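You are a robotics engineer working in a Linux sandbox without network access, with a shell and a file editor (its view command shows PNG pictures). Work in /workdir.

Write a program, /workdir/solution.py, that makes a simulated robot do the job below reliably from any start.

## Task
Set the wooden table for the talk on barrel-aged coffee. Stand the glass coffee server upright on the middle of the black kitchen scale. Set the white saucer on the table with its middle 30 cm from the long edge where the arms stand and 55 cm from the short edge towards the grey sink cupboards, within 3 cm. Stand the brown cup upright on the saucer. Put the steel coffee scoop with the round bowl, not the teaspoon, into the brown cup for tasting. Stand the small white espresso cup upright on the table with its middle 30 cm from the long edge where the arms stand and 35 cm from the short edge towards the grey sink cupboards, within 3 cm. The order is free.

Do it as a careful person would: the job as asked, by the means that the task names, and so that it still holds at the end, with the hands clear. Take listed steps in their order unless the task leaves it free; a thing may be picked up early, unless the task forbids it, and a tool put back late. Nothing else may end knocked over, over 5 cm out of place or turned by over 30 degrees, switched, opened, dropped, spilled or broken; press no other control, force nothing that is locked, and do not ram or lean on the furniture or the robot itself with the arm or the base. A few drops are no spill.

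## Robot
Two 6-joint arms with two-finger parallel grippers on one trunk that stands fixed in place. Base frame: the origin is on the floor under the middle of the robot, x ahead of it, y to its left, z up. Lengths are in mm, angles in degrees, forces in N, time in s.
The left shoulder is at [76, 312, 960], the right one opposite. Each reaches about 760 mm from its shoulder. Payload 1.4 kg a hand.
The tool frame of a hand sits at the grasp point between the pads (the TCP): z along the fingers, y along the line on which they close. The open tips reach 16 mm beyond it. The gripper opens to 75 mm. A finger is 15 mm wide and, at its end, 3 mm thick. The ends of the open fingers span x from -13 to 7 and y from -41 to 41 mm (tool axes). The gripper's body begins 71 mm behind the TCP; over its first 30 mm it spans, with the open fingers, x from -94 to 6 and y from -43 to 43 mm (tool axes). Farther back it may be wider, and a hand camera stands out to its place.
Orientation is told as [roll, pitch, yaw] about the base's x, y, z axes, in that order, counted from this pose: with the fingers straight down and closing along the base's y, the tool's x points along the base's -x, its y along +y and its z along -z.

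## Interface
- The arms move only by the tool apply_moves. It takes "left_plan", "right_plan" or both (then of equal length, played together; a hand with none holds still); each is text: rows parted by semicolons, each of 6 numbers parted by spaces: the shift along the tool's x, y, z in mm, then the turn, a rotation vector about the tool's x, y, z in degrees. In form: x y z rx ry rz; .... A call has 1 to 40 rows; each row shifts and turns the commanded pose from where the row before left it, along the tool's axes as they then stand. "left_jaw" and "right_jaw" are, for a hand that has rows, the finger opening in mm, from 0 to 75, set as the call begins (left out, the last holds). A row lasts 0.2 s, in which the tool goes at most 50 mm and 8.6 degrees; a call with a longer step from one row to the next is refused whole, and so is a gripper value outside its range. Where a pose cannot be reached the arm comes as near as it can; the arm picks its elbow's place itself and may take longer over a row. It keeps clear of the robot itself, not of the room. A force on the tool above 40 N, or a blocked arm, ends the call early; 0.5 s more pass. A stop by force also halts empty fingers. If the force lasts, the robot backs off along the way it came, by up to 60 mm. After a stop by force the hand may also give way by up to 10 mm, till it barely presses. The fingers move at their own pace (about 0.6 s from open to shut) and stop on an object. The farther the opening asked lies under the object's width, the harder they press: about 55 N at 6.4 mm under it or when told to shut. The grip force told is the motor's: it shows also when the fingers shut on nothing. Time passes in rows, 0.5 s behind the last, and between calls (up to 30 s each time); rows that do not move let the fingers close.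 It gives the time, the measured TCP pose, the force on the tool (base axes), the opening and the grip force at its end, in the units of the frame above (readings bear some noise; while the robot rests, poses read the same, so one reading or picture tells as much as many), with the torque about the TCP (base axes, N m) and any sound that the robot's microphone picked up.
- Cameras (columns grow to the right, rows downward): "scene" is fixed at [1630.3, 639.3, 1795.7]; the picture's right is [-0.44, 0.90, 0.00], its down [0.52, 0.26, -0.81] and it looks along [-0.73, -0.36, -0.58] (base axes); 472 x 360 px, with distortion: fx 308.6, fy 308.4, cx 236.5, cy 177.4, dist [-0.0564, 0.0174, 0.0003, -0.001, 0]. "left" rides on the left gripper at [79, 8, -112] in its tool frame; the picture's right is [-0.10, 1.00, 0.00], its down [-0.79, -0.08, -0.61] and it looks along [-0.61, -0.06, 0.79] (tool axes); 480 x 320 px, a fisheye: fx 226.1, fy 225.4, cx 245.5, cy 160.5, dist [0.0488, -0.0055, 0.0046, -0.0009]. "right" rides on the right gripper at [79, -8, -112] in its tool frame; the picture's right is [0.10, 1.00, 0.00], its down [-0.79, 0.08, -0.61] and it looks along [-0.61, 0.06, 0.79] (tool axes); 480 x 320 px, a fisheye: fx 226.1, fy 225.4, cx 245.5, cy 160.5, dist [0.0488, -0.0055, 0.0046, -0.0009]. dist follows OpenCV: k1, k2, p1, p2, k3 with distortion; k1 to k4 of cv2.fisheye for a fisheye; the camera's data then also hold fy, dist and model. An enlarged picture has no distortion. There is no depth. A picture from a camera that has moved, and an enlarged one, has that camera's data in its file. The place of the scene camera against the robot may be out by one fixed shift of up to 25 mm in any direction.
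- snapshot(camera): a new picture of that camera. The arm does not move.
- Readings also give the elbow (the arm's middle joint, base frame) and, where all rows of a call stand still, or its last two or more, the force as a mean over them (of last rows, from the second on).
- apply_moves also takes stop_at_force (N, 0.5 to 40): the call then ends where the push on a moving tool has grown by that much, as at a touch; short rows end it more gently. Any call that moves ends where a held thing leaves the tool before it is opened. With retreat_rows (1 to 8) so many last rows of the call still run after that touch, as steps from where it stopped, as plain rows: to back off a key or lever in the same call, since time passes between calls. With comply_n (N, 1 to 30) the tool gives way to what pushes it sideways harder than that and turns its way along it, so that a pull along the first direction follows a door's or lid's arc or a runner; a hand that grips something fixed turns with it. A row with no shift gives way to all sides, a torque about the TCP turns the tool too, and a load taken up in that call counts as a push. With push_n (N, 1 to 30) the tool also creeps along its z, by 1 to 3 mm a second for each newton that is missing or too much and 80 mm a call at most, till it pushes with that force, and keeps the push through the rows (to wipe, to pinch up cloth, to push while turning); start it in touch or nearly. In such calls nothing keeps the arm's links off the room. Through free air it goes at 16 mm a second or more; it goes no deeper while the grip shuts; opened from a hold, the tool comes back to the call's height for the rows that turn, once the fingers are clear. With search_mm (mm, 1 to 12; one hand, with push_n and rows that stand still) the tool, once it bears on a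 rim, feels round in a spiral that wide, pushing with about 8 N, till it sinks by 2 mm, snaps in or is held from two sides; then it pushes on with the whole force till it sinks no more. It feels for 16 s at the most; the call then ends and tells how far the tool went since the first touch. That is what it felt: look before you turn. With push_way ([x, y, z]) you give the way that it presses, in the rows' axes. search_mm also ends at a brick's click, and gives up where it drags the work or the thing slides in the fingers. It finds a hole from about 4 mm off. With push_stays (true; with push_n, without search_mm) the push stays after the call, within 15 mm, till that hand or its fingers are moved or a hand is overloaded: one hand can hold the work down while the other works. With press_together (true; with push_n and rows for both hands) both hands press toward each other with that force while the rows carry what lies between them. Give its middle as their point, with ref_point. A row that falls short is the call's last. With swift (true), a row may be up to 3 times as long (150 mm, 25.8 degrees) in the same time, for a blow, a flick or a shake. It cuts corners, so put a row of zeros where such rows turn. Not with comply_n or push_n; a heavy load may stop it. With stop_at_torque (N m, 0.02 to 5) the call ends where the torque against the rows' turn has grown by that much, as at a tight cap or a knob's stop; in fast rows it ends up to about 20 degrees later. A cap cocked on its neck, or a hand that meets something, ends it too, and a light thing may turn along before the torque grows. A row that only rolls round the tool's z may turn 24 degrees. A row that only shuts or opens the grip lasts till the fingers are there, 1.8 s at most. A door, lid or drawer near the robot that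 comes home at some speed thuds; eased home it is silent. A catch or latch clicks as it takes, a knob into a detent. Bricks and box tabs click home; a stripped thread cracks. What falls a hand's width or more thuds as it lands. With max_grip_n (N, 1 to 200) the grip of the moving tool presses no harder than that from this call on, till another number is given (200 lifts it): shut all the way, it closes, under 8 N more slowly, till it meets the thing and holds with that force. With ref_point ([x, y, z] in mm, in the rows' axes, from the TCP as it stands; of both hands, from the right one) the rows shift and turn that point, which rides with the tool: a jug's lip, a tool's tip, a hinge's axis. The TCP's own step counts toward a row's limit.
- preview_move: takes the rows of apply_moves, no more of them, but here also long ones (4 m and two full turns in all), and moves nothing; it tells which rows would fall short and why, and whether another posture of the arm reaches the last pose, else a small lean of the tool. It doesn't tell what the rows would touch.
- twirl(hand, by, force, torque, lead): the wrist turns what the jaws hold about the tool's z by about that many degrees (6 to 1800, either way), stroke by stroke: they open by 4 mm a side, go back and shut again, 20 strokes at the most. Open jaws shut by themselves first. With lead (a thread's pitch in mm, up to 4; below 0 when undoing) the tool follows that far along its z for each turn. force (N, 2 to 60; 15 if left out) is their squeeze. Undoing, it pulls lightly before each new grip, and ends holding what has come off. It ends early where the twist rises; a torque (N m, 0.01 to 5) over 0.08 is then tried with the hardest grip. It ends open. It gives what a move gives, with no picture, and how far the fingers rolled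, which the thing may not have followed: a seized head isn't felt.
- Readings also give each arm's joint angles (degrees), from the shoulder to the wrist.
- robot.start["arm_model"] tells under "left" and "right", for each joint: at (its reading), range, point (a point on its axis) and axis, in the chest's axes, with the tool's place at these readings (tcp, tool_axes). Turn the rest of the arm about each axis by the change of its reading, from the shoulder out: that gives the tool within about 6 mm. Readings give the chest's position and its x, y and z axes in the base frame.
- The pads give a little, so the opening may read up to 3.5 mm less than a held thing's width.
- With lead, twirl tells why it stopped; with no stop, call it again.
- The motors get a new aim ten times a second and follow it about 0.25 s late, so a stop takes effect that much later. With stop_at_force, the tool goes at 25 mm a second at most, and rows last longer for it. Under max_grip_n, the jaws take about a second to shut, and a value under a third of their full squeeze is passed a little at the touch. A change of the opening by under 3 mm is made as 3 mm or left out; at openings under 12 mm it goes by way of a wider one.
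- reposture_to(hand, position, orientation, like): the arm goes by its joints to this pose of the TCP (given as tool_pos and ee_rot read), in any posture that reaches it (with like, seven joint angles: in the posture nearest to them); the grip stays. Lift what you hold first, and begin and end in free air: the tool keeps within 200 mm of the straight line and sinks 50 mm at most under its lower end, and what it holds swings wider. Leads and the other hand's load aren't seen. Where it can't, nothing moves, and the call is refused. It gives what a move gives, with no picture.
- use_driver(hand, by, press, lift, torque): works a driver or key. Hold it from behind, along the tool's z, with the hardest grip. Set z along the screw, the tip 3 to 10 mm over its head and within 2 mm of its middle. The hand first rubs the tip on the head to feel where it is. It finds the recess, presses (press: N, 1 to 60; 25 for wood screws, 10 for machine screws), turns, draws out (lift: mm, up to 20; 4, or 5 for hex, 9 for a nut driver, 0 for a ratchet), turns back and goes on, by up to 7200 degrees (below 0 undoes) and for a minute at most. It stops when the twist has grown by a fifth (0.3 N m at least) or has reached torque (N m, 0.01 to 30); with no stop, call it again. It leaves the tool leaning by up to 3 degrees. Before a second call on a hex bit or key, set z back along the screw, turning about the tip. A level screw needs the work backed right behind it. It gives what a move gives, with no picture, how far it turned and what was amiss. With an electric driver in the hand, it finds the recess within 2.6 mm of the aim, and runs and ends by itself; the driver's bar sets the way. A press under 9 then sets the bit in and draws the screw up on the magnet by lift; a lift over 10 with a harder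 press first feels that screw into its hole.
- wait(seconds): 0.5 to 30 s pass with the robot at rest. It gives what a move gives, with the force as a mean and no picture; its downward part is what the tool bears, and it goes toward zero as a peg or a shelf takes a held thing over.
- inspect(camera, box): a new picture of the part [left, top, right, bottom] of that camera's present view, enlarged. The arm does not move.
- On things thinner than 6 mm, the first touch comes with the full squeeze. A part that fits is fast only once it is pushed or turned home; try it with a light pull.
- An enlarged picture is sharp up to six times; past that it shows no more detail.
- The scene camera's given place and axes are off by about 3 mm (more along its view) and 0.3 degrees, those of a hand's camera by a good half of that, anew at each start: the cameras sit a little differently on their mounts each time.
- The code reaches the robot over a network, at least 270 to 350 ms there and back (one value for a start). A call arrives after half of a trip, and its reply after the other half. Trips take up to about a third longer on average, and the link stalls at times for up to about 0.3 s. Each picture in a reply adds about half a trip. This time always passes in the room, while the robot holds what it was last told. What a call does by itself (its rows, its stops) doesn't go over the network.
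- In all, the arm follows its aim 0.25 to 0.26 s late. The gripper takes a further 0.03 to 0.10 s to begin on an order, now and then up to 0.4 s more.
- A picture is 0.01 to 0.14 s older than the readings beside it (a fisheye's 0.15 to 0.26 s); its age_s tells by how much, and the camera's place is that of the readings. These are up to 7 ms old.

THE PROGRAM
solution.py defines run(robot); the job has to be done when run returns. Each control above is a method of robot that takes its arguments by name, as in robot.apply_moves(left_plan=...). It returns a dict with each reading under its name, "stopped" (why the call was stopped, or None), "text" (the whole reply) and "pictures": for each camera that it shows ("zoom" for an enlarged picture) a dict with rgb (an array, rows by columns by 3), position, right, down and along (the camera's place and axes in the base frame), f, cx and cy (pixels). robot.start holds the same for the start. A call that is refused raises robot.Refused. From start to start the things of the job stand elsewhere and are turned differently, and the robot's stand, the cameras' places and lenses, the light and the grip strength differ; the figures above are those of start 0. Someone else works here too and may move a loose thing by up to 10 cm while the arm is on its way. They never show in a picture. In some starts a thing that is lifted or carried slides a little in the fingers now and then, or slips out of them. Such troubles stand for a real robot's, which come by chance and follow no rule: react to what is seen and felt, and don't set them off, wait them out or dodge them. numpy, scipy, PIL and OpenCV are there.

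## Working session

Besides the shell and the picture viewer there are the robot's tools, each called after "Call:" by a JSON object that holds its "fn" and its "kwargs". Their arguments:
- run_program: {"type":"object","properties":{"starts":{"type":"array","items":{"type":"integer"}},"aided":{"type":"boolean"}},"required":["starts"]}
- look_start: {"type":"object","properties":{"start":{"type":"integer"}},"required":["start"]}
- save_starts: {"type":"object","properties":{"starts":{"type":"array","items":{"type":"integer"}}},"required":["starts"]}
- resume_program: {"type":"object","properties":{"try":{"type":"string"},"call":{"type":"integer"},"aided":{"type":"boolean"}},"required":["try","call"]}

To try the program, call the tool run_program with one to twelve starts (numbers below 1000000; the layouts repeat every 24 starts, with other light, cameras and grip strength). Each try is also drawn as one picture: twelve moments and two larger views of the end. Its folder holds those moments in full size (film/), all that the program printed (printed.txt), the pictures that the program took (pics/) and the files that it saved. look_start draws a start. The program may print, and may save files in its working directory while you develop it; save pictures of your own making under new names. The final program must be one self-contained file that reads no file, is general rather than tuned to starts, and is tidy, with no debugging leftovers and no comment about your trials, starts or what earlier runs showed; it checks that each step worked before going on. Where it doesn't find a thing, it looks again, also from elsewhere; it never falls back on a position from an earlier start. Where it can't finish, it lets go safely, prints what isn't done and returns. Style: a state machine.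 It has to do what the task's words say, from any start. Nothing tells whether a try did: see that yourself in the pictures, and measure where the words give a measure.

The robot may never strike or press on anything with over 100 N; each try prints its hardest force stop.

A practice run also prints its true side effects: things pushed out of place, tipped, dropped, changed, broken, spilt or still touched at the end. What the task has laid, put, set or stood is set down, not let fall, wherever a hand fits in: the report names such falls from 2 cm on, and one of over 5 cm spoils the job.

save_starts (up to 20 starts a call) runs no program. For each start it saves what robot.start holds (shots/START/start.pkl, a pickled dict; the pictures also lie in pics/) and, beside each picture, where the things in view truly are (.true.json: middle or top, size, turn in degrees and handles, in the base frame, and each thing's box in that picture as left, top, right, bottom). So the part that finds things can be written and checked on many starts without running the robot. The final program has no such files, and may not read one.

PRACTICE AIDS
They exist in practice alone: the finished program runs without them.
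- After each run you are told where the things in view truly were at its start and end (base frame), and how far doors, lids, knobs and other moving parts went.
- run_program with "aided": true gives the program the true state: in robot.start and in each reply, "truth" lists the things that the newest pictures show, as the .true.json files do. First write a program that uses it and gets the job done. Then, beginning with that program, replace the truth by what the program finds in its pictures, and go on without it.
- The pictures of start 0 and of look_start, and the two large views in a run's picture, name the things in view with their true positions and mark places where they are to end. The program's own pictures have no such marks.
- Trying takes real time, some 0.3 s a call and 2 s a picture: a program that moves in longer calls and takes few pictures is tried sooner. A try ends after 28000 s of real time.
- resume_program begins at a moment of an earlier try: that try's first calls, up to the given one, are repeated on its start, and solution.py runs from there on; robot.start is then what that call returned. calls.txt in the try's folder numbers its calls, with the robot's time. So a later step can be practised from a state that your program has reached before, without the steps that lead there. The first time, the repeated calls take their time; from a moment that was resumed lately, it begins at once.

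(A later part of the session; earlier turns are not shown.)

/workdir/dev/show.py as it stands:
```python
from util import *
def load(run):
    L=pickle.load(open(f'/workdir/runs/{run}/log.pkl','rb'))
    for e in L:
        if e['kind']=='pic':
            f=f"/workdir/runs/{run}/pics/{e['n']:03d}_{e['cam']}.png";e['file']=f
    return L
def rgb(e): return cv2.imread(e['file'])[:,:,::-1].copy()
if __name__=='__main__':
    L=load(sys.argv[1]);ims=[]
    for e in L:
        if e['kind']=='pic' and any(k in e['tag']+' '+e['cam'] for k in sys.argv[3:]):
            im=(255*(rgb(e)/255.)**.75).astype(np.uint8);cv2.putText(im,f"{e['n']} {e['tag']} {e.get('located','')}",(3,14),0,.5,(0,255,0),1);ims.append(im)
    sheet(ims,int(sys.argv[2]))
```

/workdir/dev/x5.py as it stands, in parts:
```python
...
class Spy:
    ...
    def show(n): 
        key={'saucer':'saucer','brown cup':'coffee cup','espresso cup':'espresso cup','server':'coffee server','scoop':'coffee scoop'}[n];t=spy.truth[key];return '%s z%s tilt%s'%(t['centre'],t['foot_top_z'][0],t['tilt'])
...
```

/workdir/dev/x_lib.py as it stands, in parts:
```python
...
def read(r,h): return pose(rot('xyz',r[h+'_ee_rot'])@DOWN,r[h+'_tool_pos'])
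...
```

View /workdir/dev/m.png

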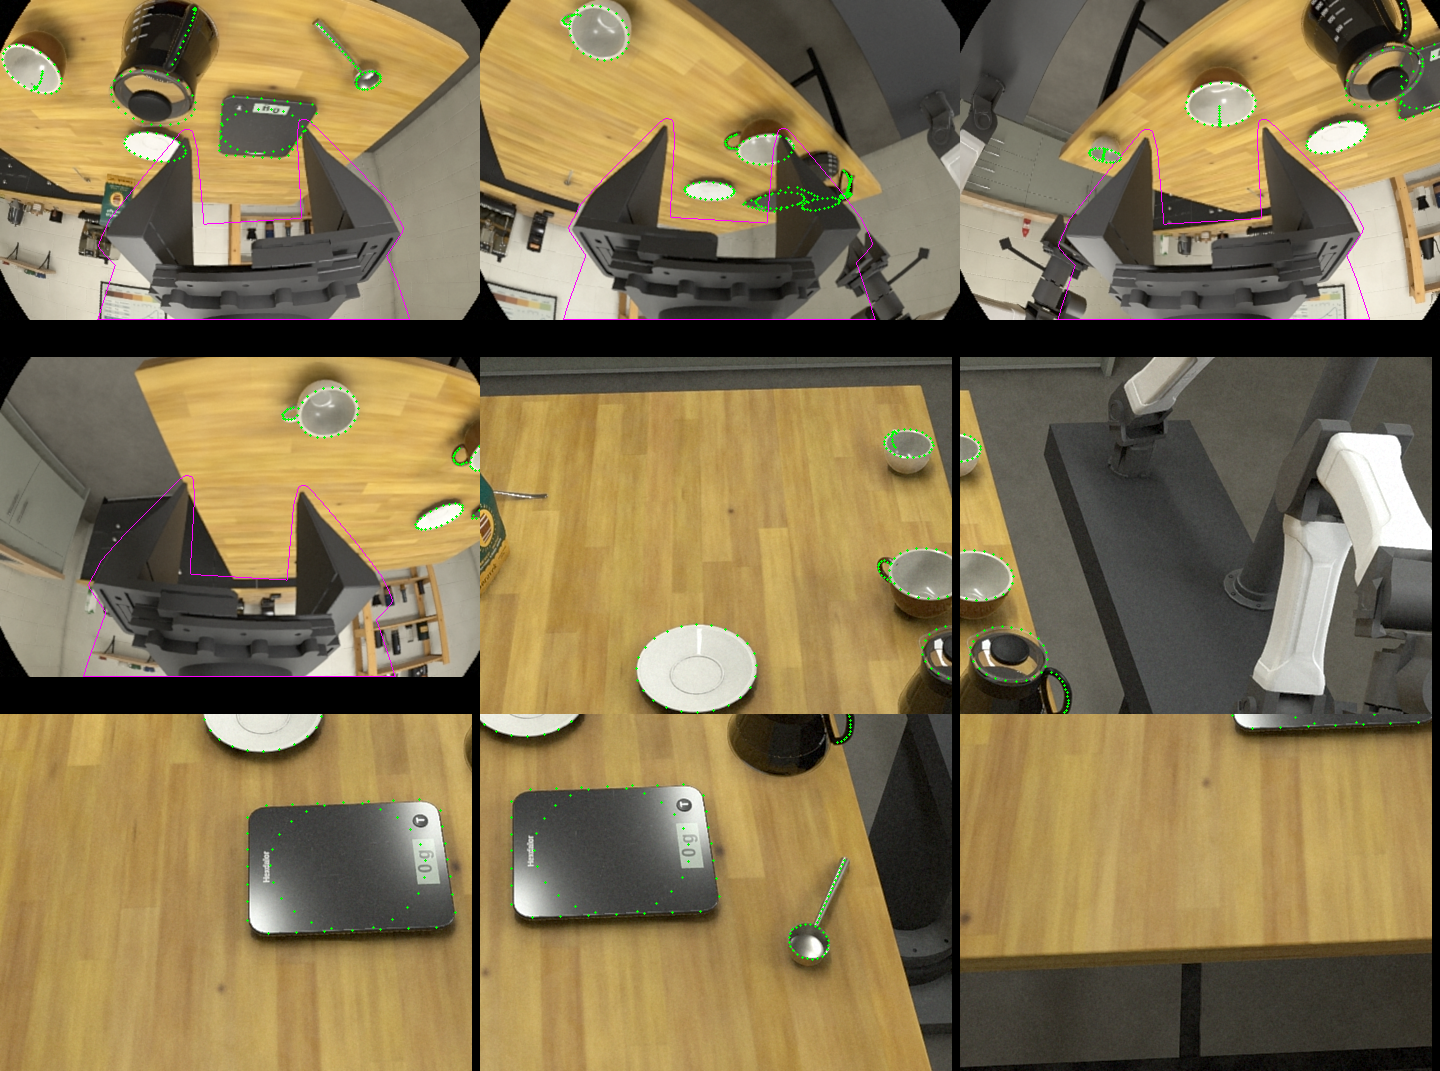

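```bash
cd /workdir && head -30 runs/008_start15/calls.txt | tr '\n' ';'; python3 - <<'E'
s=open('/workdir/dev/show.py').read()
s=s.replace('''    for e in L:
        if e['kind']=='pic':
            f=f"/workdir/runs/{run}/pics/{e['n']:03d}_{e['cam']}.png";e['file']=f
''','''    fs=[(f,json.load(open(f[:-4]+'.json'))) for f in sorted(glob.glob(f'/workdir/runs/{run}/pics/*.png')) if '/000_' not in f]
    for e in L:
        if e['kind']=='pic':
            for k,(f,j) in enumerate(fs):
                if e['cam'] in f.split('/')[-1] and int(f.split('/')[-1].split('_')[0])>=e['n']-1 and np.allclose(j['position'],e['shot']['position'],atol=.2) and np.allclose(j['along'],e['shot']['along'],atol=2e-3) and abs(j.get('cx',0)-e['shot']['cx'])<.6:
                    e['file']=f;fs=fs[k+1:];break
''')
open('/workdir/dev/show.py','w').write(s)
E
cat runs/008_start15/pics/023_zoom.json; python3 dev/show.py 008_start15 4 server
```

```text
1 3.7 s apply_moves;2 4.1 s snapshot;3 4.6 s inspect;4 5.2 s inspect;5 5.8 s inspect;6 6.3 s inspect;7 6.8 s inspect;8 7.3 s inspect;9 12.0 s apply_moves;10 12.3 s snapshot;11 13.5 s snapshot;12 16.7 s apply_moves;13 17.0 s snapshot;14 17.8 s snapshot;15 22.4 s apply_moves;16 22.8 s snapshot;17 28.6 s apply_moves;18 28.9 s snapshot;19 29.6 s inspect;20 31.2 s apply_moves;21 32.2 s apply_moves;22 32.6 s snapshot;23 34.8 s apply_moves;24 35.1 s snapshot;25 36.6 s apply_moves;26 37.6 s apply_moves;27 38.0 s snapshot;28 38.6 s inspect;29 40.7 s apply_moves;30 41.7 s apply_moves;{"position": [661.2, 1098.2, 1908.2], "right": [-0.9991, 0.0412, 0.0], "down": [0.0303, 0.7351, -0.6773], "along": [-0.0279, -0.6767, -0.7357], "f": 2429.1, "cx": -152.8, "cy": 712.0, "age_s": 0.095}
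```

View /workdir/dev/m.png

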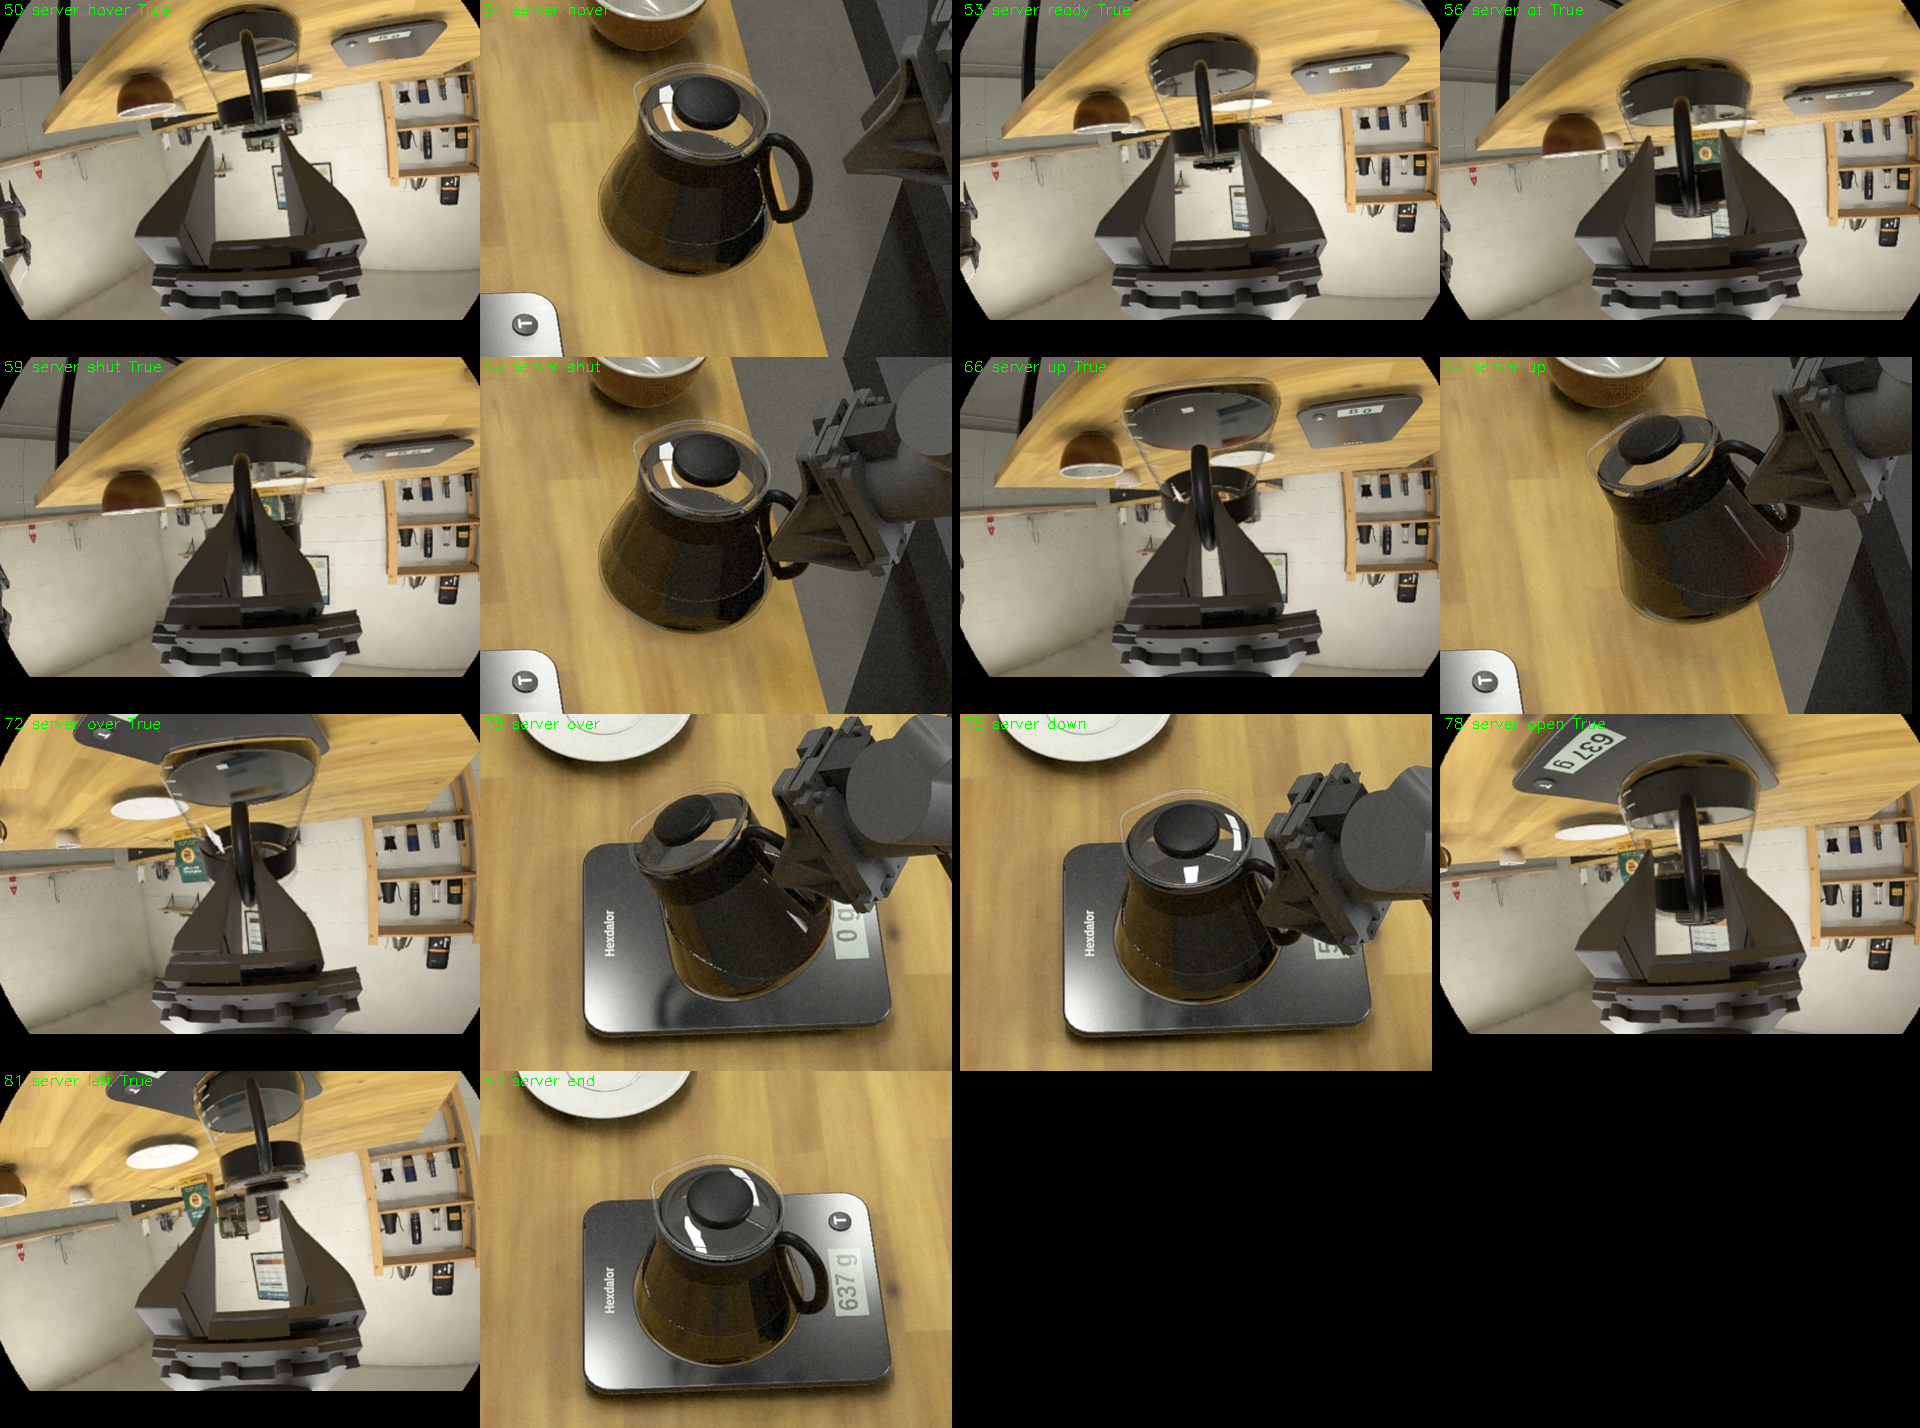

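```bash
cd /workdir && python3 dev/show.py 008_start12 3 "server hover" "server ready" "server at" "server shut"; python3 - <<'E'
import sys;sys.path.insert(0,'/workdir/dev')
from show import *
L=load('008_start12')
for e in L:
    if e['kind']=='move': print(e['n'],e['hand'][0],e['tag'][:6],'dq',np.sign(np.round(e['joints']-e['before'],1)).astype(int),'lag',(e['aim']+e['bias']-e['joints']).round(2).tolist(),'bias',e['bias'],e['force'])
    if e['kind']=='pic' and e['cam']!='zoom': print('   look',e['tag'],e['located'],e['jump'],e['error'])
    if e['kind']=='plan': print(e['name'],e['grip'])
E
```

```text
1 l start dq [ 1 -1  1 -1  0 -1] lag [0.3, 0.0, 0.3, -0.6, -0.3, -0.1] bias [0. 0. 0. 0. 0. 0.] [1.5, 1.5, 2.6]
1 r start dq [-1 -1  1 -1  1  1] lag [0.2, -0.6, 0.6, -0.5, -0.1, 0.8] bias [0. 0. 0. 0. 0. 0.] [1.7, -0.7, 2.4]
10 l start dq [-1  1 -1  1 -1  1] lag [-0.2, 0.7, -0.9, 0.6, 0.4, -0.6] bias [0. 0. 0. 0. 0. 0.] [-0.8, -0.2, 1.0]
10 r start dq [ 1  1 -1  1  0  1] lag [0.2, 0.4, -0.9, 0.7, -0.1, 0.1] bias [0. 0. 0. 0. 0. 0.] [0.0, -1.7, -2.9]
   look overview True [-3.2 16.1  8.6  1.1 -4.5 -1.4] [  0.2  -0.7  -0.4  -3.4  -0.4   1.5 -16.1  12.9  -0.8]
   look overview True [-0.5 11.   0.5  0.2 -1.  -2.1] [ 0.1  0.  -0.  -0.9 -1.3  1.8 -5.1 10.3 -0.5]
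13 l start dq [-1  1 -1  1  0  0] lag [-0.4, 0.1, -0.4, 0.1, 0.4, -0.6] bias [0. 0. 0. 0. 0. 0.] [-1.0, 1.8, -3.2]
13 r start dq [-1  1 -1  1 -1  1] lag [-0.4, 0.0, -0.4, 0.3, 0.3, -0.5] bias [0. 0. 0. 0. 0. 0.] [0.8, 0.9, 0.6]
   look overview True [ 1.2 -5.6 -1.3  0.5 -0.6  0.5] [  0.2   0.6  -0.4  -4.9   0.4   1.4 -23.8  11.2   2.1]
   look overview True [ 2.7 -1.   0.4  0.7 -0.3  0.3] [ 0.3  0.6 -0.1 -1.6 -0.7  2.  -7.4  6.9  1.3]
16 l start dq [ 1 -1  1 -1  1 -1] lag [0.6, -0.1, 0.3, -0.4, -0.5, 0.6] bias [0. 0. 0. 0. 0. 0.] [0.8, 1.1, 2.8]
16 r start dq [-1 -1  1 -1  1 -1] lag [-0.2, -0.6, 0.4, -0.3, 0.2, -0.1] bias [0. 0. 0. 0. 0. 0.] [1.3, -1.4, 2.2]
espresso cup 28
18 r free dq [ 1  1  1 -1  1 -1] lag [0.15, -0.45, 0.43, -0.5, 0.43, -0.42] bias [0. 0. 0. 0. 0. 0.] [2.5, 0.1, 1.5]
   look espresso cup hover True [ 1.7 -1.5 -2.1 -0.4  0.3 -0.4] [ 0.1  0.9 -0.5 -1.2 -1.1  1.9 -6.6  7.5 -0.4]
21 r free dq [ 1  1  1 -1  1 -1] lag [-0.08, 0.91, -0.19, 0.16, 0.3, -0.3] bias [0. 0. 0. 0. 0. 0.] [0.1, -0.6, 2.3]
22 r free dq [-1  1  1 -1  1 -1] lag [0.06, 0.54, -0.44, 0.38, 0.33, -0.34] bias [-0.1  0.7 -0.2  0.1  0.2 -0.2] [-2.7, 0.1, -1.5]
   look espresso cup ready True [-1.8 -4.9 -2.2  0.4 -1.4  0.5] [-1.   0.4  1.6 -3.5  0.2  0.6 -8.7  6.4  2.4]
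24 r free dq [ 1  1  1 -1 -1  1] lag [0.07, 0.48, 0.32, -0.65, -0.11, 0.33] bias [-0.1  0.7 -0.2  0.1  0.2 -0.2] [-1.6, -1.6, 2.0]
   look espresso cup at True [3.2 1.6 1.1 0.5 0.1 0.5] [-1.   0.8  0.7 -2.9  0.8  0.6 -7.2  5.8  0.5]
26 r espres dq [-1  1  0  0  1 -1] lag [0.17, 0.18, 0.32, -0.65, -0.21, 0.43] bias [-0.1  0.7 -0.2  0.1  0.2 -0.2] [-0.9, -0.2, 2.0]
27 r espres dq [0 0 0 0 0 0] lag [0.17, 0.18, 0.32, -0.65, -0.21, 0.43] bias [-0.1  0.7 -0.2  0.1  0.2 -0.2] [-1.0, -0.5, 0.7]
   look espresso cup shut True [-2.5 -2.6 -0.6  0.1 -0.3  1.4] [-1.4  0.6  0.9 -2.3  1.9 -1.1 -7.2  3.7  0.2]
30 r espres dq [ 1 -1 -1  1 -1  1] lag [0.36, -0.91, -0.61, -0.65, -0.64, 0.47] bias [-0.1  0.7 -0.2  0.1  0.2 -0.2] [-0.1, -0.2, -3.9]
31 r espres dq [ 1 -1 -1 -1 -1  1] lag [0.51, -0.71, -0.67, -0.98, -0.14, 0.33] bias [ 0.3 -0.6 -0.5 -0.5 -0.5  0.3] [4.3, 0.1, 0.1]
   look espresso cup up True [ 3.4 -1.7 -3.8 -0.1 -0.3 -0.2] [-1.7  1.1  1.4 -3.5  1.8 -1.3 -6.7  3.6 -0.2]
34 r espres dq [ 1  1 -1  1 -1  1] lag [0.22, -0.2, 0.23, -1.39, -0.62, 0.33] bias [ 0.3 -0.6 -0.5 -0.5 -0.5  0.3] [-10.0, -4.2, -5.1]
35 r espres dq [-1  1  1 -1 -1  1] lag [0.27, -0.1, 0.43, -1.5, -0.54, 0.03] bias [ 0.2 -0.3  0.1 -1.2 -0.6  0.3] [0.8, -0.3, 1.0]
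36 r espres dq [ 1  1 -1  1 -1  0] lag [0.2, -0.47, 0.81, -1.94, -0.31, -0.2] bias [ 0.3 -0.1  0.4 -1.4 -0.6  0.1] [-3.5, -2.9, -0.6]
37 r espres dq [ 0 -1  1 -1  0 -1] lag [0.15, -0.63, 0.57, -1.63, -0.11, -0.14] bias [ 0.2 -0.4  0.7 -1.8 -0.4 -0.1] [-4.7, -2.5, -2.2]
   look espresso cup over True [-5.3 11.   9.   0.5  0.9 -1.6] [ 0.2 -0.3  2.3 -3.4 -0.1  1.9 -1.9  1.3  1. ]
40 r espres dq [-1 -1  1 -1  1 -1] lag [-0.16, -0.57, 0.66, -0.8, 0.41, -0.69] bias [ 0.2 -0.4  0.7 -1.8 -0.4 -0.1] [7.8, 2.8, 3.8]
41 r espres dq [-1 -1  1 -1  1 -1] lag [-0.15, -0.11, -0.69, 0.93, 0.13, -0.42] bias [-0.1 -0.5  0.7 -1.   0.3 -0.6] [8.6, 3.8, 2.8]
43 r free dq [ 1  1 -1  0  0  1] lag [-0.25, -0.21, -0.59, 0.93, 0.13, -0.52] bias [-0.1 -0.5  0.7 -1.   0.3 -0.6] [-0.5, -0.8, -1.0]
   look espresso cup open True [-0.1  5.   0.6 -0.5 -0.  -0.4] [ 0.8 -0.4  2.2 -3.3 -1.2  2.2 -0.2  2.3  1.5]
45 r free dq [-1  1 -1  1  1 -1] lag [-0.16, -0.1, -0.82, 0.47, 0.47, -0.05] bias [-0.1 -0.5  0.7 -1.   0.3 -0.6] [-10.3, -3.3, -4.7]
46 r free dq [ 0 -1 -1  1  0  1] lag [-0.08, -0.37, -1.0, 0.38, 0.21, 0.33] bias [0. 0. 0. 0. 0. 0.] [12.7, 3.0, 5.2]
   look espresso cup left True [-2.2 -0.3 -0.3 -0.5  0.5 -0.2] [ 1.  -0.6  2.2 -2.5 -1.7  2.3  0.2  2.7  1.9]
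48 r free dq [-1 -1  1  1 -1  1] lag [-0.1, -0.4, 0.3, -0.1, 0.1, 0.0] bias [0. 0. 0. 0. 0. 0.] [0.9, -0.8, 2.7]
server 23
51 l free dq [-1  1 -1  1  1 -1] lag [0.2, 0.97, -0.75, 0.26, -0.24, -0.05] bias [0. 0. 0. 0. 0. 0.] [-3.4, 1.1, -0.3]
   look server hover True [-0.9 -5.5 -1.3 -1.  -0.5 -0.3] [ -0.4   0.6   0.1  -5.4  -0.1   0.5 -24.6  11.8   3.3]
54 l free dq [ 1  1 -1  1  1  1] lag [0.24, 0.39, -0.37, 0.05, 0.09, 0.18] bias [0. 0. 0. 0. 0. 0.] [-6.6, 4.3, -3.1]
55 l free dq [1 1 0 0 0 1] lag [0.24, 0.61, -0.66, 0.09, 0.16, 0.23] bias [ 0.2  0.3 -0.3  0.   0.1  0.1] [-3.2, 0.7, -0.2]
   look server ready True [ 1.3 -1.8  1.6  0.5  0.5 -0.7] [ -0.6   0.6  -0.6  -4.8   0.    1.4 -22.9  10.9   1.9]
57 l free dq [ 1  1  1 -1 -1  1] lag [0.76, 0.79, 0.32, -0.29, -0.32, 0.11] bias [ 0.2  0.3 -0.3  0.   0.1  0.1] [-3.9, -0.9, 1.2]
58 l free dq [ 1  1  1 -1 -1 -1] lag [0.71, 0.76, 0.61, -0.15, -0.14, 0.28] bias [ 0.6  0.7  0.2 -0.2 -0.2  0.1] [0.1, -3.0, 1.9]
59 l free dq [ 0  0  1 -1  0  1] lag [0.76, 0.82, 0.84, 0.2, -0.06, 0.32] bias [ 0.7  0.7  0.5 -0.2 -0.2  0.3] [0.3, -2.2, 3.1]
   look server at True [-11.1  -1.9  10.3   0.3   1.8  -0.4] [ -0.8  -0.9  -1.1  -1.1  -0.3   1.5 -22.8   7.9   3.5]
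61 l server dq [1 0 1 1 0 1] lag [0.56, 0.82, 0.14, -0.1, -0.06, 0.12] bias [ 0.7  0.7  0.5 -0.2 -0.2  0.3] [-1.7, -1.1, 1.4]
62 l server dq [0 0 0 0 0 0] lag [0.56, 0.82, 0.14, -0.1, -0.06, 0.12] bias [ 0.7  0.7  0.5 -0.2 -0.2  0.3] [-0.9, -1.2, 1.4]
   look server shut True [ 1.5 -0.  -0.3 -0.2  0.6 -0.1] [ -0.5  -0.6  -1.7  -0.5  -0.7   1.8 -21.5   7.1   3. ]
65 l server dq [ 1  1 -1 -1 -1  0] lag [0.27, 0.21, -0.63, 0.38, 0.6, 0.37] bias [ 0.7  0.7  0.5 -0.2 -0.2  0.3] [-2.4, 0.4, -1.6]
66 l server dq [-1  0 -1  1  1  1] lag [0.02, -0.22, -0.65, 0.32, 1.01, 0.06] bias [ 0.4  0.3 -0.4  0.3  0.4  0.3] [-3.9, 2.7, -4.1]
67 l server dq [-1 -1 -1  0  1  0] lag [-0.14, -0.55, -0.56, 0.36, 0.46, -0.17] bias [ 0.1 -0.1 -0.6  0.3  0.9  0.1] [1.0, -1.5, -1.8]
68 l server dq [-1 -1  0  0  0 -1] lag [-0.13, -0.69, -0.52, 0.39, 0.11, -0.19] bias [-0.1 -0.5 -0.6  0.3  0.5 -0.1] [0.9, 0.0, -1.7]
69 l server dq [ 0  0 -1  1 -1 -1] lag [-0.15, -0.88, -0.39, 0.23, -0.04, -0.16] bias [-0.1 -0.6 -0.5  0.4  0.2 -0.2] [0.2, 0.5, -1.9]
   look server up True [-1.4  1.3  3.7  0.1  0.4  0.1] [ -0.3  -0.9  -2.2   0.7  -0.8   1.9 -20.8   6.3   3.2]
72 l server dq [ 1  1 -1 -1 -1  1] lag [0.29, 0.38, 0.13, -1.02, -0.43, 0.41] bias [-0.1 -0.6 -0.5  0.4  0.2 -0.2] [0.3, -0.9, -0.2]
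73 l server dq [ 1  0  1 -1 -1  1] lag [0.23, 1.21, -0.24, 0.16, -0.34, 0.48] bias [ 0.2  0.2 -0.  -0.7 -0.3  0.3] [3.6, 0.1, 3.1]
74 l server dq [ 1  1  1  0 -1  1] lag [0.14, 1.23, -1.13, 0.88, -0.26, 0.33] bias [ 0.2  1.  -0.2 -0.  -0.3  0.4] [-1.0, -0.7, 1.8]
75 l server dq [-1  1 -1  1 -1  1] lag [0.17, 0.51, -0.48, 0.5, -0.1, 0.14] bias [ 0.2  1.2 -0.9  0.7 -0.3  0.4] [-11.9, -2.2, -4.1]
   look server over True [ 0.6  4.6 -5.9  0.1  0.6  1.4] [ -0.2  -0.3  -2.1   0.6   0.4   1.3 -19.9   6.2   4.1]
78 l server dq [ 0 -1  1 -1 -1  1] lag [0.05, -0.45, 0.47, -0.6, -0.21, 0.32] bias [ 0.2  1.2 -0.9  0.7 -0.3  0.4] [4.5, 0.2, 1.6]
79 l server dq [-1 -1  1 -1  1  0] lag [-0.01, -1.03, -0.08, 0.0, -0.04, -0.03] bias [0. 0. 0. 0. 0. 0.] [1.9, 0.4, -0.6]
81 l free dq [ 0 -1  1  0  1  0] lag [-0.01, -0.93, -0.18, 0.0, -0.14, -0.03] bias [0. 0. 0. 0. 0. 0.] [5.7, 1.6, 0.0]
   look server open True [-0.5  2.6 -2.8 -0.3 -0.  -0.1] [  0.1  -0.1  -1.9   0.2  -0.1   1.4 -20.8   6.7   4.2]
83 l free dq [-1 -1  1 -1  1  0] lag [-0.18, -0.78, -0.25, 0.78, 0.33, -0.1] bias [0. 0. 0. 0. 0. 0.] [5.5, 0.7, 1.0]
84 l free dq [ 0 -1  1  1  0  0] lag [-0.18, -0.78, -0.65, 0.58, 0.33, -0.1] bias [0. 0. 0. 0. 0. 0.] [2.5, 0.5, -0.9]
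   look server left True [ 8.5  1.  -4.   0.3 -2.   0.1] [  0.1   0.7  -1.1  -3.4  -0.    1.2 -21.5   6.4   2.2]
86 l free dq [ 1 -1  1  1  1  1] lag [-0.3, 0.1, 0.0, -0.3, 0.0, -0.1] bias [0. 0. 0. 0. 0. 0.] [1.3, 0.6, 2.3]
```

View /workdir/dev/m.png

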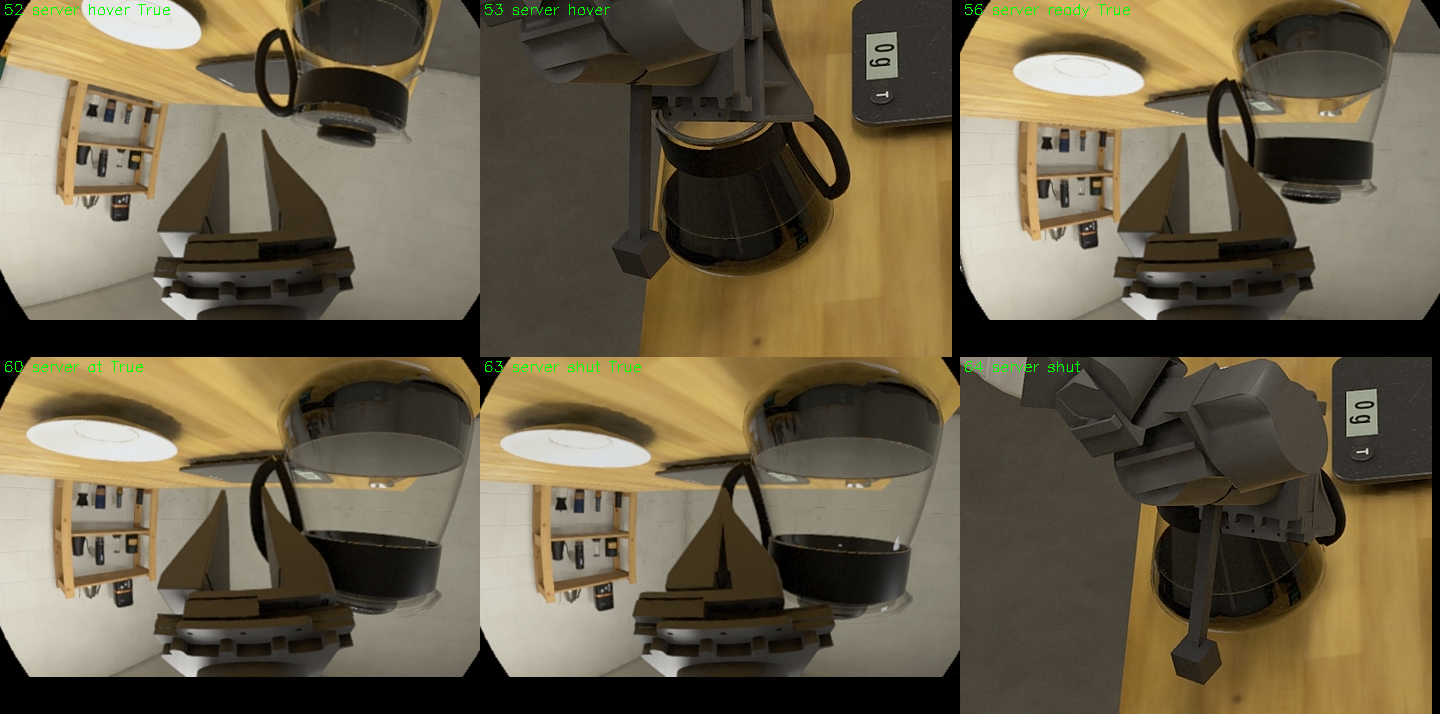

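```bash
cd /workdir && python3 - <<'E'
import sys;sys.path.insert(0,'/workdir/dev')
from show import *
L=load('008_start15')
for e in L:
    if e['kind']=='pic' and e['cam']!='zoom': print('%3d %-20s'%(e['n'],e['tag']),e['located'],'cam',e['pose'][:3,3],'elev %.0f'%np.degrees(np.arcsin(e['pose'][2,2])),'jump',e['jump'],e['error'])
    if e['kind']=='plan': print(e['name'],e['grip'],e['pose'][:3,3],e['goal'][:3,3])
    if e['kind']=='table': print(e['corner'])
E
python3 dev/show.py 008_start15 4 "saucer hover" "saucer ready" "saucer at" "saucer up" "saucer over" "brown cup hover" "brown cup ready" "brown cup up" "brown cup over" "brown cup end"
```

```text
[ 307.3 -482. ]
 10 overview             True cam [208.1 327.9 260.2] elev -25 jump [ 6.4 -2.3  5.1 -1.6 -3.9  2.9] [ 0.2 -0.4 -0.2 -3.  -0.9 -3.4 -6.2 -0.1 -1.2]
 11 overview             True cam [ 187.9 -222.9  264.2] elev -29 jump [ 3.5 -7.2 -2.6  0.7  1.9 -0.4] [-0.2  0.2  0.2  0.7  1.5  0.9  8.4 -8.7 -0.4]
 13 overview             True cam [178.5 199.3 258.1] elev -25 jump [-0.3 -2.4 -1.9  0.4 -0.6  0.1] [ -0.5   0.3  -0.   -4.1   0.1  -3.8 -10.7   1.5  -0.3]
 14 overview             True cam [ 210.2 -336.8  263.3] elev -29 jump [-0.7  4.   0.6  0.3 -0.4  0.3] [-0.4 -0.5  0.2  1.   2.1  0.6 10.3 -5.6 -2.1]
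espresso cup 122 [ 366.2 -254.5    0. ] [ 607.3 -132.     0. ]
 18 espresso cup hover   True cam [ 238.9 -329.4  156.8] elev -17 jump [-0.9 -3.1 -1.6 -0.4  0.2 -0.3] [-0.5 -0.7  0.6  1.1  1.7  0.5 11.  -6.7 -1.7]
 22 espresso cup ready   True cam [ 251.4 -323.2  138.8] elev -22 jump [-0.1  1.3  0.3 -0.  -0.   0.1] [-0.3 -0.6  0.5  1.1  1.6  0.7 10.8 -6.2 -1.7]
 24 espresso cup at      True cam [ 250.7 -322.2  103.7] elev -23 jump [-1.1  1.6  0.5 -0.1  0.  -0.3] [ 0.1 -0.7  0.5  1.2  1.2  1.1 10.3 -5.1 -1.4]
 27 espresso cup shut    True cam [ 250.8 -319.7  102.7] elev -23 jump [ 0.8  2.4  0.1 -0.1  0.2 -0.3] [ 0.4 -0.4  0.2  1.4  0.8  1.7 10.7 -4.  -1.7]
 31 espresso cup up      True cam [ 248.2 -321.7  125.7] elev -23 jump [-0.6  3.1 -0.7 -0.7  0.1 -0.6] [ 1.2 -0.2  0.1  1.5 -0.5  2.5 10.4 -1.5 -2. ]
 36 espresso cup over    True cam [ 495.7 -214.3  125.5] elev -22 jump [  4.7 -16.3  -0.9   0.8   0.4   1.2] [-1.8 -0.2  0.3  1.5  2.4 -0.6  7.2  3.4 -1.6]
 42 espresso cup open    True cam [ 490.5 -194.2   97. ] elev -22 jump [-0.6  1.2 -0.9  0.1  0.1  0.4] [-1.7 -0.1  0.3  1.4  2.7 -0.8  6.9  3.3 -1.6]
 45 espresso cup left    True cam [ 478.5 -198.6  178.8] elev -17 jump [-0.7 -0.  -0.5  0.1 -0.3 -0.4] [-1.7 -0.1  0.   1.4  2.4 -0.4  5.7  2.8 -4.1]
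server 1 [387.1 255.5   0. ] [617.3 413.   18. ]
 50 server hover         True cam [164.  375.5 109.6] elev 6 jump [-2.9 -1.6 -6.6 -1.3  2.   0.4] [-0.7  0.6  0.5 -3.2  0.3 -4.8 -9.9  2.4  0. ]
 53 server ready         True cam [175.8 380.2 105.1] elev 4 jump [ 1.7 -1.  10.5  0.2 -2.  -0.3] [ -0.4   0.1  -0.3  -3.8  -0.6  -4.8 -11.8   0.9   1.3]
 56 server at            True cam [205.7 364.4  70.9] elev 3 jump [-0.7  0.5 -1.2  0.3 -0.4 -0.1] [ -0.2  -0.2   0.4  -4.5  -0.6  -4.5 -12.2   0.5   1.9]
 59 server shut          True cam [205.2 362.8  71.4] elev 3 jump [-1.  -1.2  0.  -0.1 -0.  -0.2] [ -0.3  -0.3   0.5  -4.4  -0.8  -4.4 -12.5   0.2   2.1]
 66 server up            True cam [199.8 361.8 136.8] elev 2 jump [-5.9 -3.7  3.4 -0.7  0.8 -0.6] [ -0.5  -0.7  -0.4  -2.2  -1.4  -4.5 -13.2   0.5   2.4]
 72 server over          True cam [444.5 528.1 142.3] elev 2 jump [  6.7   4.9 -11.    0.7  -0.1   0.9] [ -0.6   0.8  -0.2  -4.7  -0.3  -5.1 -15.2  -0.5   2.4]
 78 server open          True cam [441.4 528.3  92.9] elev 3 jump [ 1.9  2.4  0.1  0.3 -0.5 -0.1] [ -0.4   1.   -0.4  -5.1  -0.5  -4.8 -14.9   0.1   2.1]
 81 server left          True cam [398.8 532.6 160.7] elev 5 jump [-0.5 -3.6 -0.1 -0.   0.2 -0.1] [ -0.7   0.7  -0.3  -4.8  -0.3  -4.9 -14.9  -1.2   1.3]
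saucer 94 [690.3 172.    0. ] [607.3  68.    0. ]
 86 saucer hover         True cam [474.1 124.7 132. ] elev -12 jump [ 2.9  4.5 -2.7  1.3  0.7  0.3] [ -0.1   0.8  -0.6  -3.7  -0.1  -3.7 -12.3  -2.7   1.9]
 90 saucer ready         True cam [481.3 128.   74.5] elev -18 jump [ 3.2 10.  -1.2  1.   0.1  0.8] [  0.7   0.8  -0.9  -3.2   0.4  -2.8 -11.2  -1.7   1.3]
 94 saucer at            False cam [516.3 114.3  68. ] elev -18 jump [0. 0. 0. 0. 0. 0.] [  0.7   0.8  -0.9  -3.2   0.4  -2.8 -11.2  -1.7   1.3]
 97 saucer shut          True cam [514.8 107.8  68.1] elev -20 jump [-2.1 -7.6 -2.9 -0.9  0.9 -0.2] [ -0.    1.   -1.   -2.6   0.3  -3.9 -11.2  -2.5   1.5]
101 saucer up            True cam [511.5 112.9  89.2] elev -20 jump [-2.  -3.1  5.9  0.2 -0.4 -0.5] [ -0.3   0.3  -1.   -2.1   0.3  -3.6 -12.1  -2.5   1.6]
106 saucer over          False cam [443.2 151.   94.3] elev -19 jump [0. 0. 0. 0. 0. 0.] [ -0.3   0.3  -1.   -2.1   0.3  -3.6 -12.1  -2.5   1.6]
112 saucer open          False cam [446.5 150.   67.6] elev -17 jump [0. 0. 0. 0. 0. 0.] [ -0.3   0.3  -1.   -2.1   0.3  -3.6 -12.1  -2.5   1.6]
115 saucer left          True cam [416.7 177.3 121. ] elev -13 jump [-0.1 -2.1  4.5 -1.4  0.9  0.1] [ -0.2   0.1  -1.1  -2.3  -0.4  -5.3 -11.6  -3.7   2.1]
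brown cup 178 [388.4  54.5   0. ] [625.3  75.    7. ]
120 brown cup hover      True cam [252.8 118.7 144.4] elev 1 jump [ 0.7  1.8 -1.3  3.2 -2.2 -0.7] [ -1.    0.2  -0.9  -2.3   1.9  -2.2 -12.1  -5.2   1.5]
124 brown cup ready      True cam [263.3 105.9 100.7] elev -4 jump [ 5.1 -5.5 -8.1 -1.4 -0.1  0.5] [ -0.8   1.3  -0.3  -4.8   1.4  -3.  -11.9  -5.9  -1.5]
127 brown cup at         True cam [257.9 118.1  71. ] elev -5 jump [ 0.8  5.7  1.9 -0.3  0.3  0.6] [ -0.2   0.7   0.1  -4.6   1.1  -3.3 -11.4  -4.2  -0.5]
130 brown cup shut       True cam [260.6 116.2  69.8] elev -4 jump [ 0.6 -3.  -0.7 -0.3 -0.3 -0.6] [ -0.3   0.9   0.1  -5.4   0.7  -3.  -11.1  -4.3  -1. ]
134 brown cup up         False cam [255.2 115.  127.6] elev -6 jump [0. 0. 0. 0. 0. 0.] [ -0.3   0.9   0.1  -5.4   0.7  -3.  -11.1  -4.3  -1. ]
138 brown cup over       True cam [492.  144.  145.8] elev -6 jump [-6.4  2.2  4.8 -0.3  1.3 -0.1] [ -0.   -0.1  -0.1  -3.1  -0.1  -3.3 -10.1  -6.   -2.2]
144 brown cup open       True cam [505.3 144.8  75.7] elev -3 jump [ 1.1  4.7  0.8 -0.4 -0.2 -0. ] [  0.6  -0.1  -0.1  -3.4  -0.8  -3.1 -11.7  -5.2  -2.5]
147 brown cup left       True cam [495.1 145.2 163.8] elev 1 jump [ 1.  -1.2 -0.7  0.2  0.   0.1] [  0.5  -0.    0.   -3.6  -0.5  -3.1 -10.9  -5.7  -1.5]
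scoop 9 [405.  541.3   0. ] [645.9  68.5  32.8]
152 scoop hover          True cam [280.8 354.1 176.9] elev -31 jump [ 3.5  1.9  1.6 -0.7 -0.1 -0.1] [  0.3   0.8  -1.   -3.2  -1.2  -3.4 -11.5  -2.6  -0.2]
156 scoop ready          True cam [289.9 356.  145.3] elev -37 jump [ 0.8  0.9 -0.9  0.4 -0.3  0.4] [  0.4   0.8  -0.7  -3.7  -0.9  -3.7 -11.7  -3.   -0.4]
159 scoop at             True cam [295.2 364.2 107.5] elev -37 jump [ 1.8 -1.3  0.6 -0.1  0.  -1.1] [  0.1   0.9  -1.   -3.6  -1.1  -2.9 -11.2  -2.8  -0.6]
162 scoop shut           True cam [295.4 365.5 106. ] elev -37 jump [ 0.1  1.2 -1.2 -0.3 -0.2  0.3] [  0.4   1.   -1.   -3.8  -1.5  -3.  -11.4  -2.5  -0.8]
166 scoop up             True cam [294.7 361.9 129.5] elev -37 jump [-0.2 -1.6 -0.9  0.2 -0.1  0.3] [  0.1   0.9  -0.6  -4.1  -1.2  -3.5 -11.8  -3.2  -1.2]
171 scoop over           True cam [480.6   6.9 255.8] elev -41 jump [0.8 6.3 0.2 0.7 0.3 0.3] [ 0.6  0.3 -0.5 -3.  -1.  -3.  -9.6 -2.6 -1.7]
177 scoop open           True cam [477.8   1.  184.1] elev -40 jump [-0.8 -1.5  1.5  0.1  0.1 -0.1] [ 0.4  0.2 -0.8 -2.5 -0.9 -2.9 -9.4 -3.  -1.8]
180 scoop left           True cam [439.6  25.5 252. ] elev -36 jump [ 0.4 -1.6 -0.9 -0.1  0.2 -0.1] [ 0.3  0.5 -0.8 -2.6 -1.  -3.1 -9.2 -3.2 -1.2]
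```

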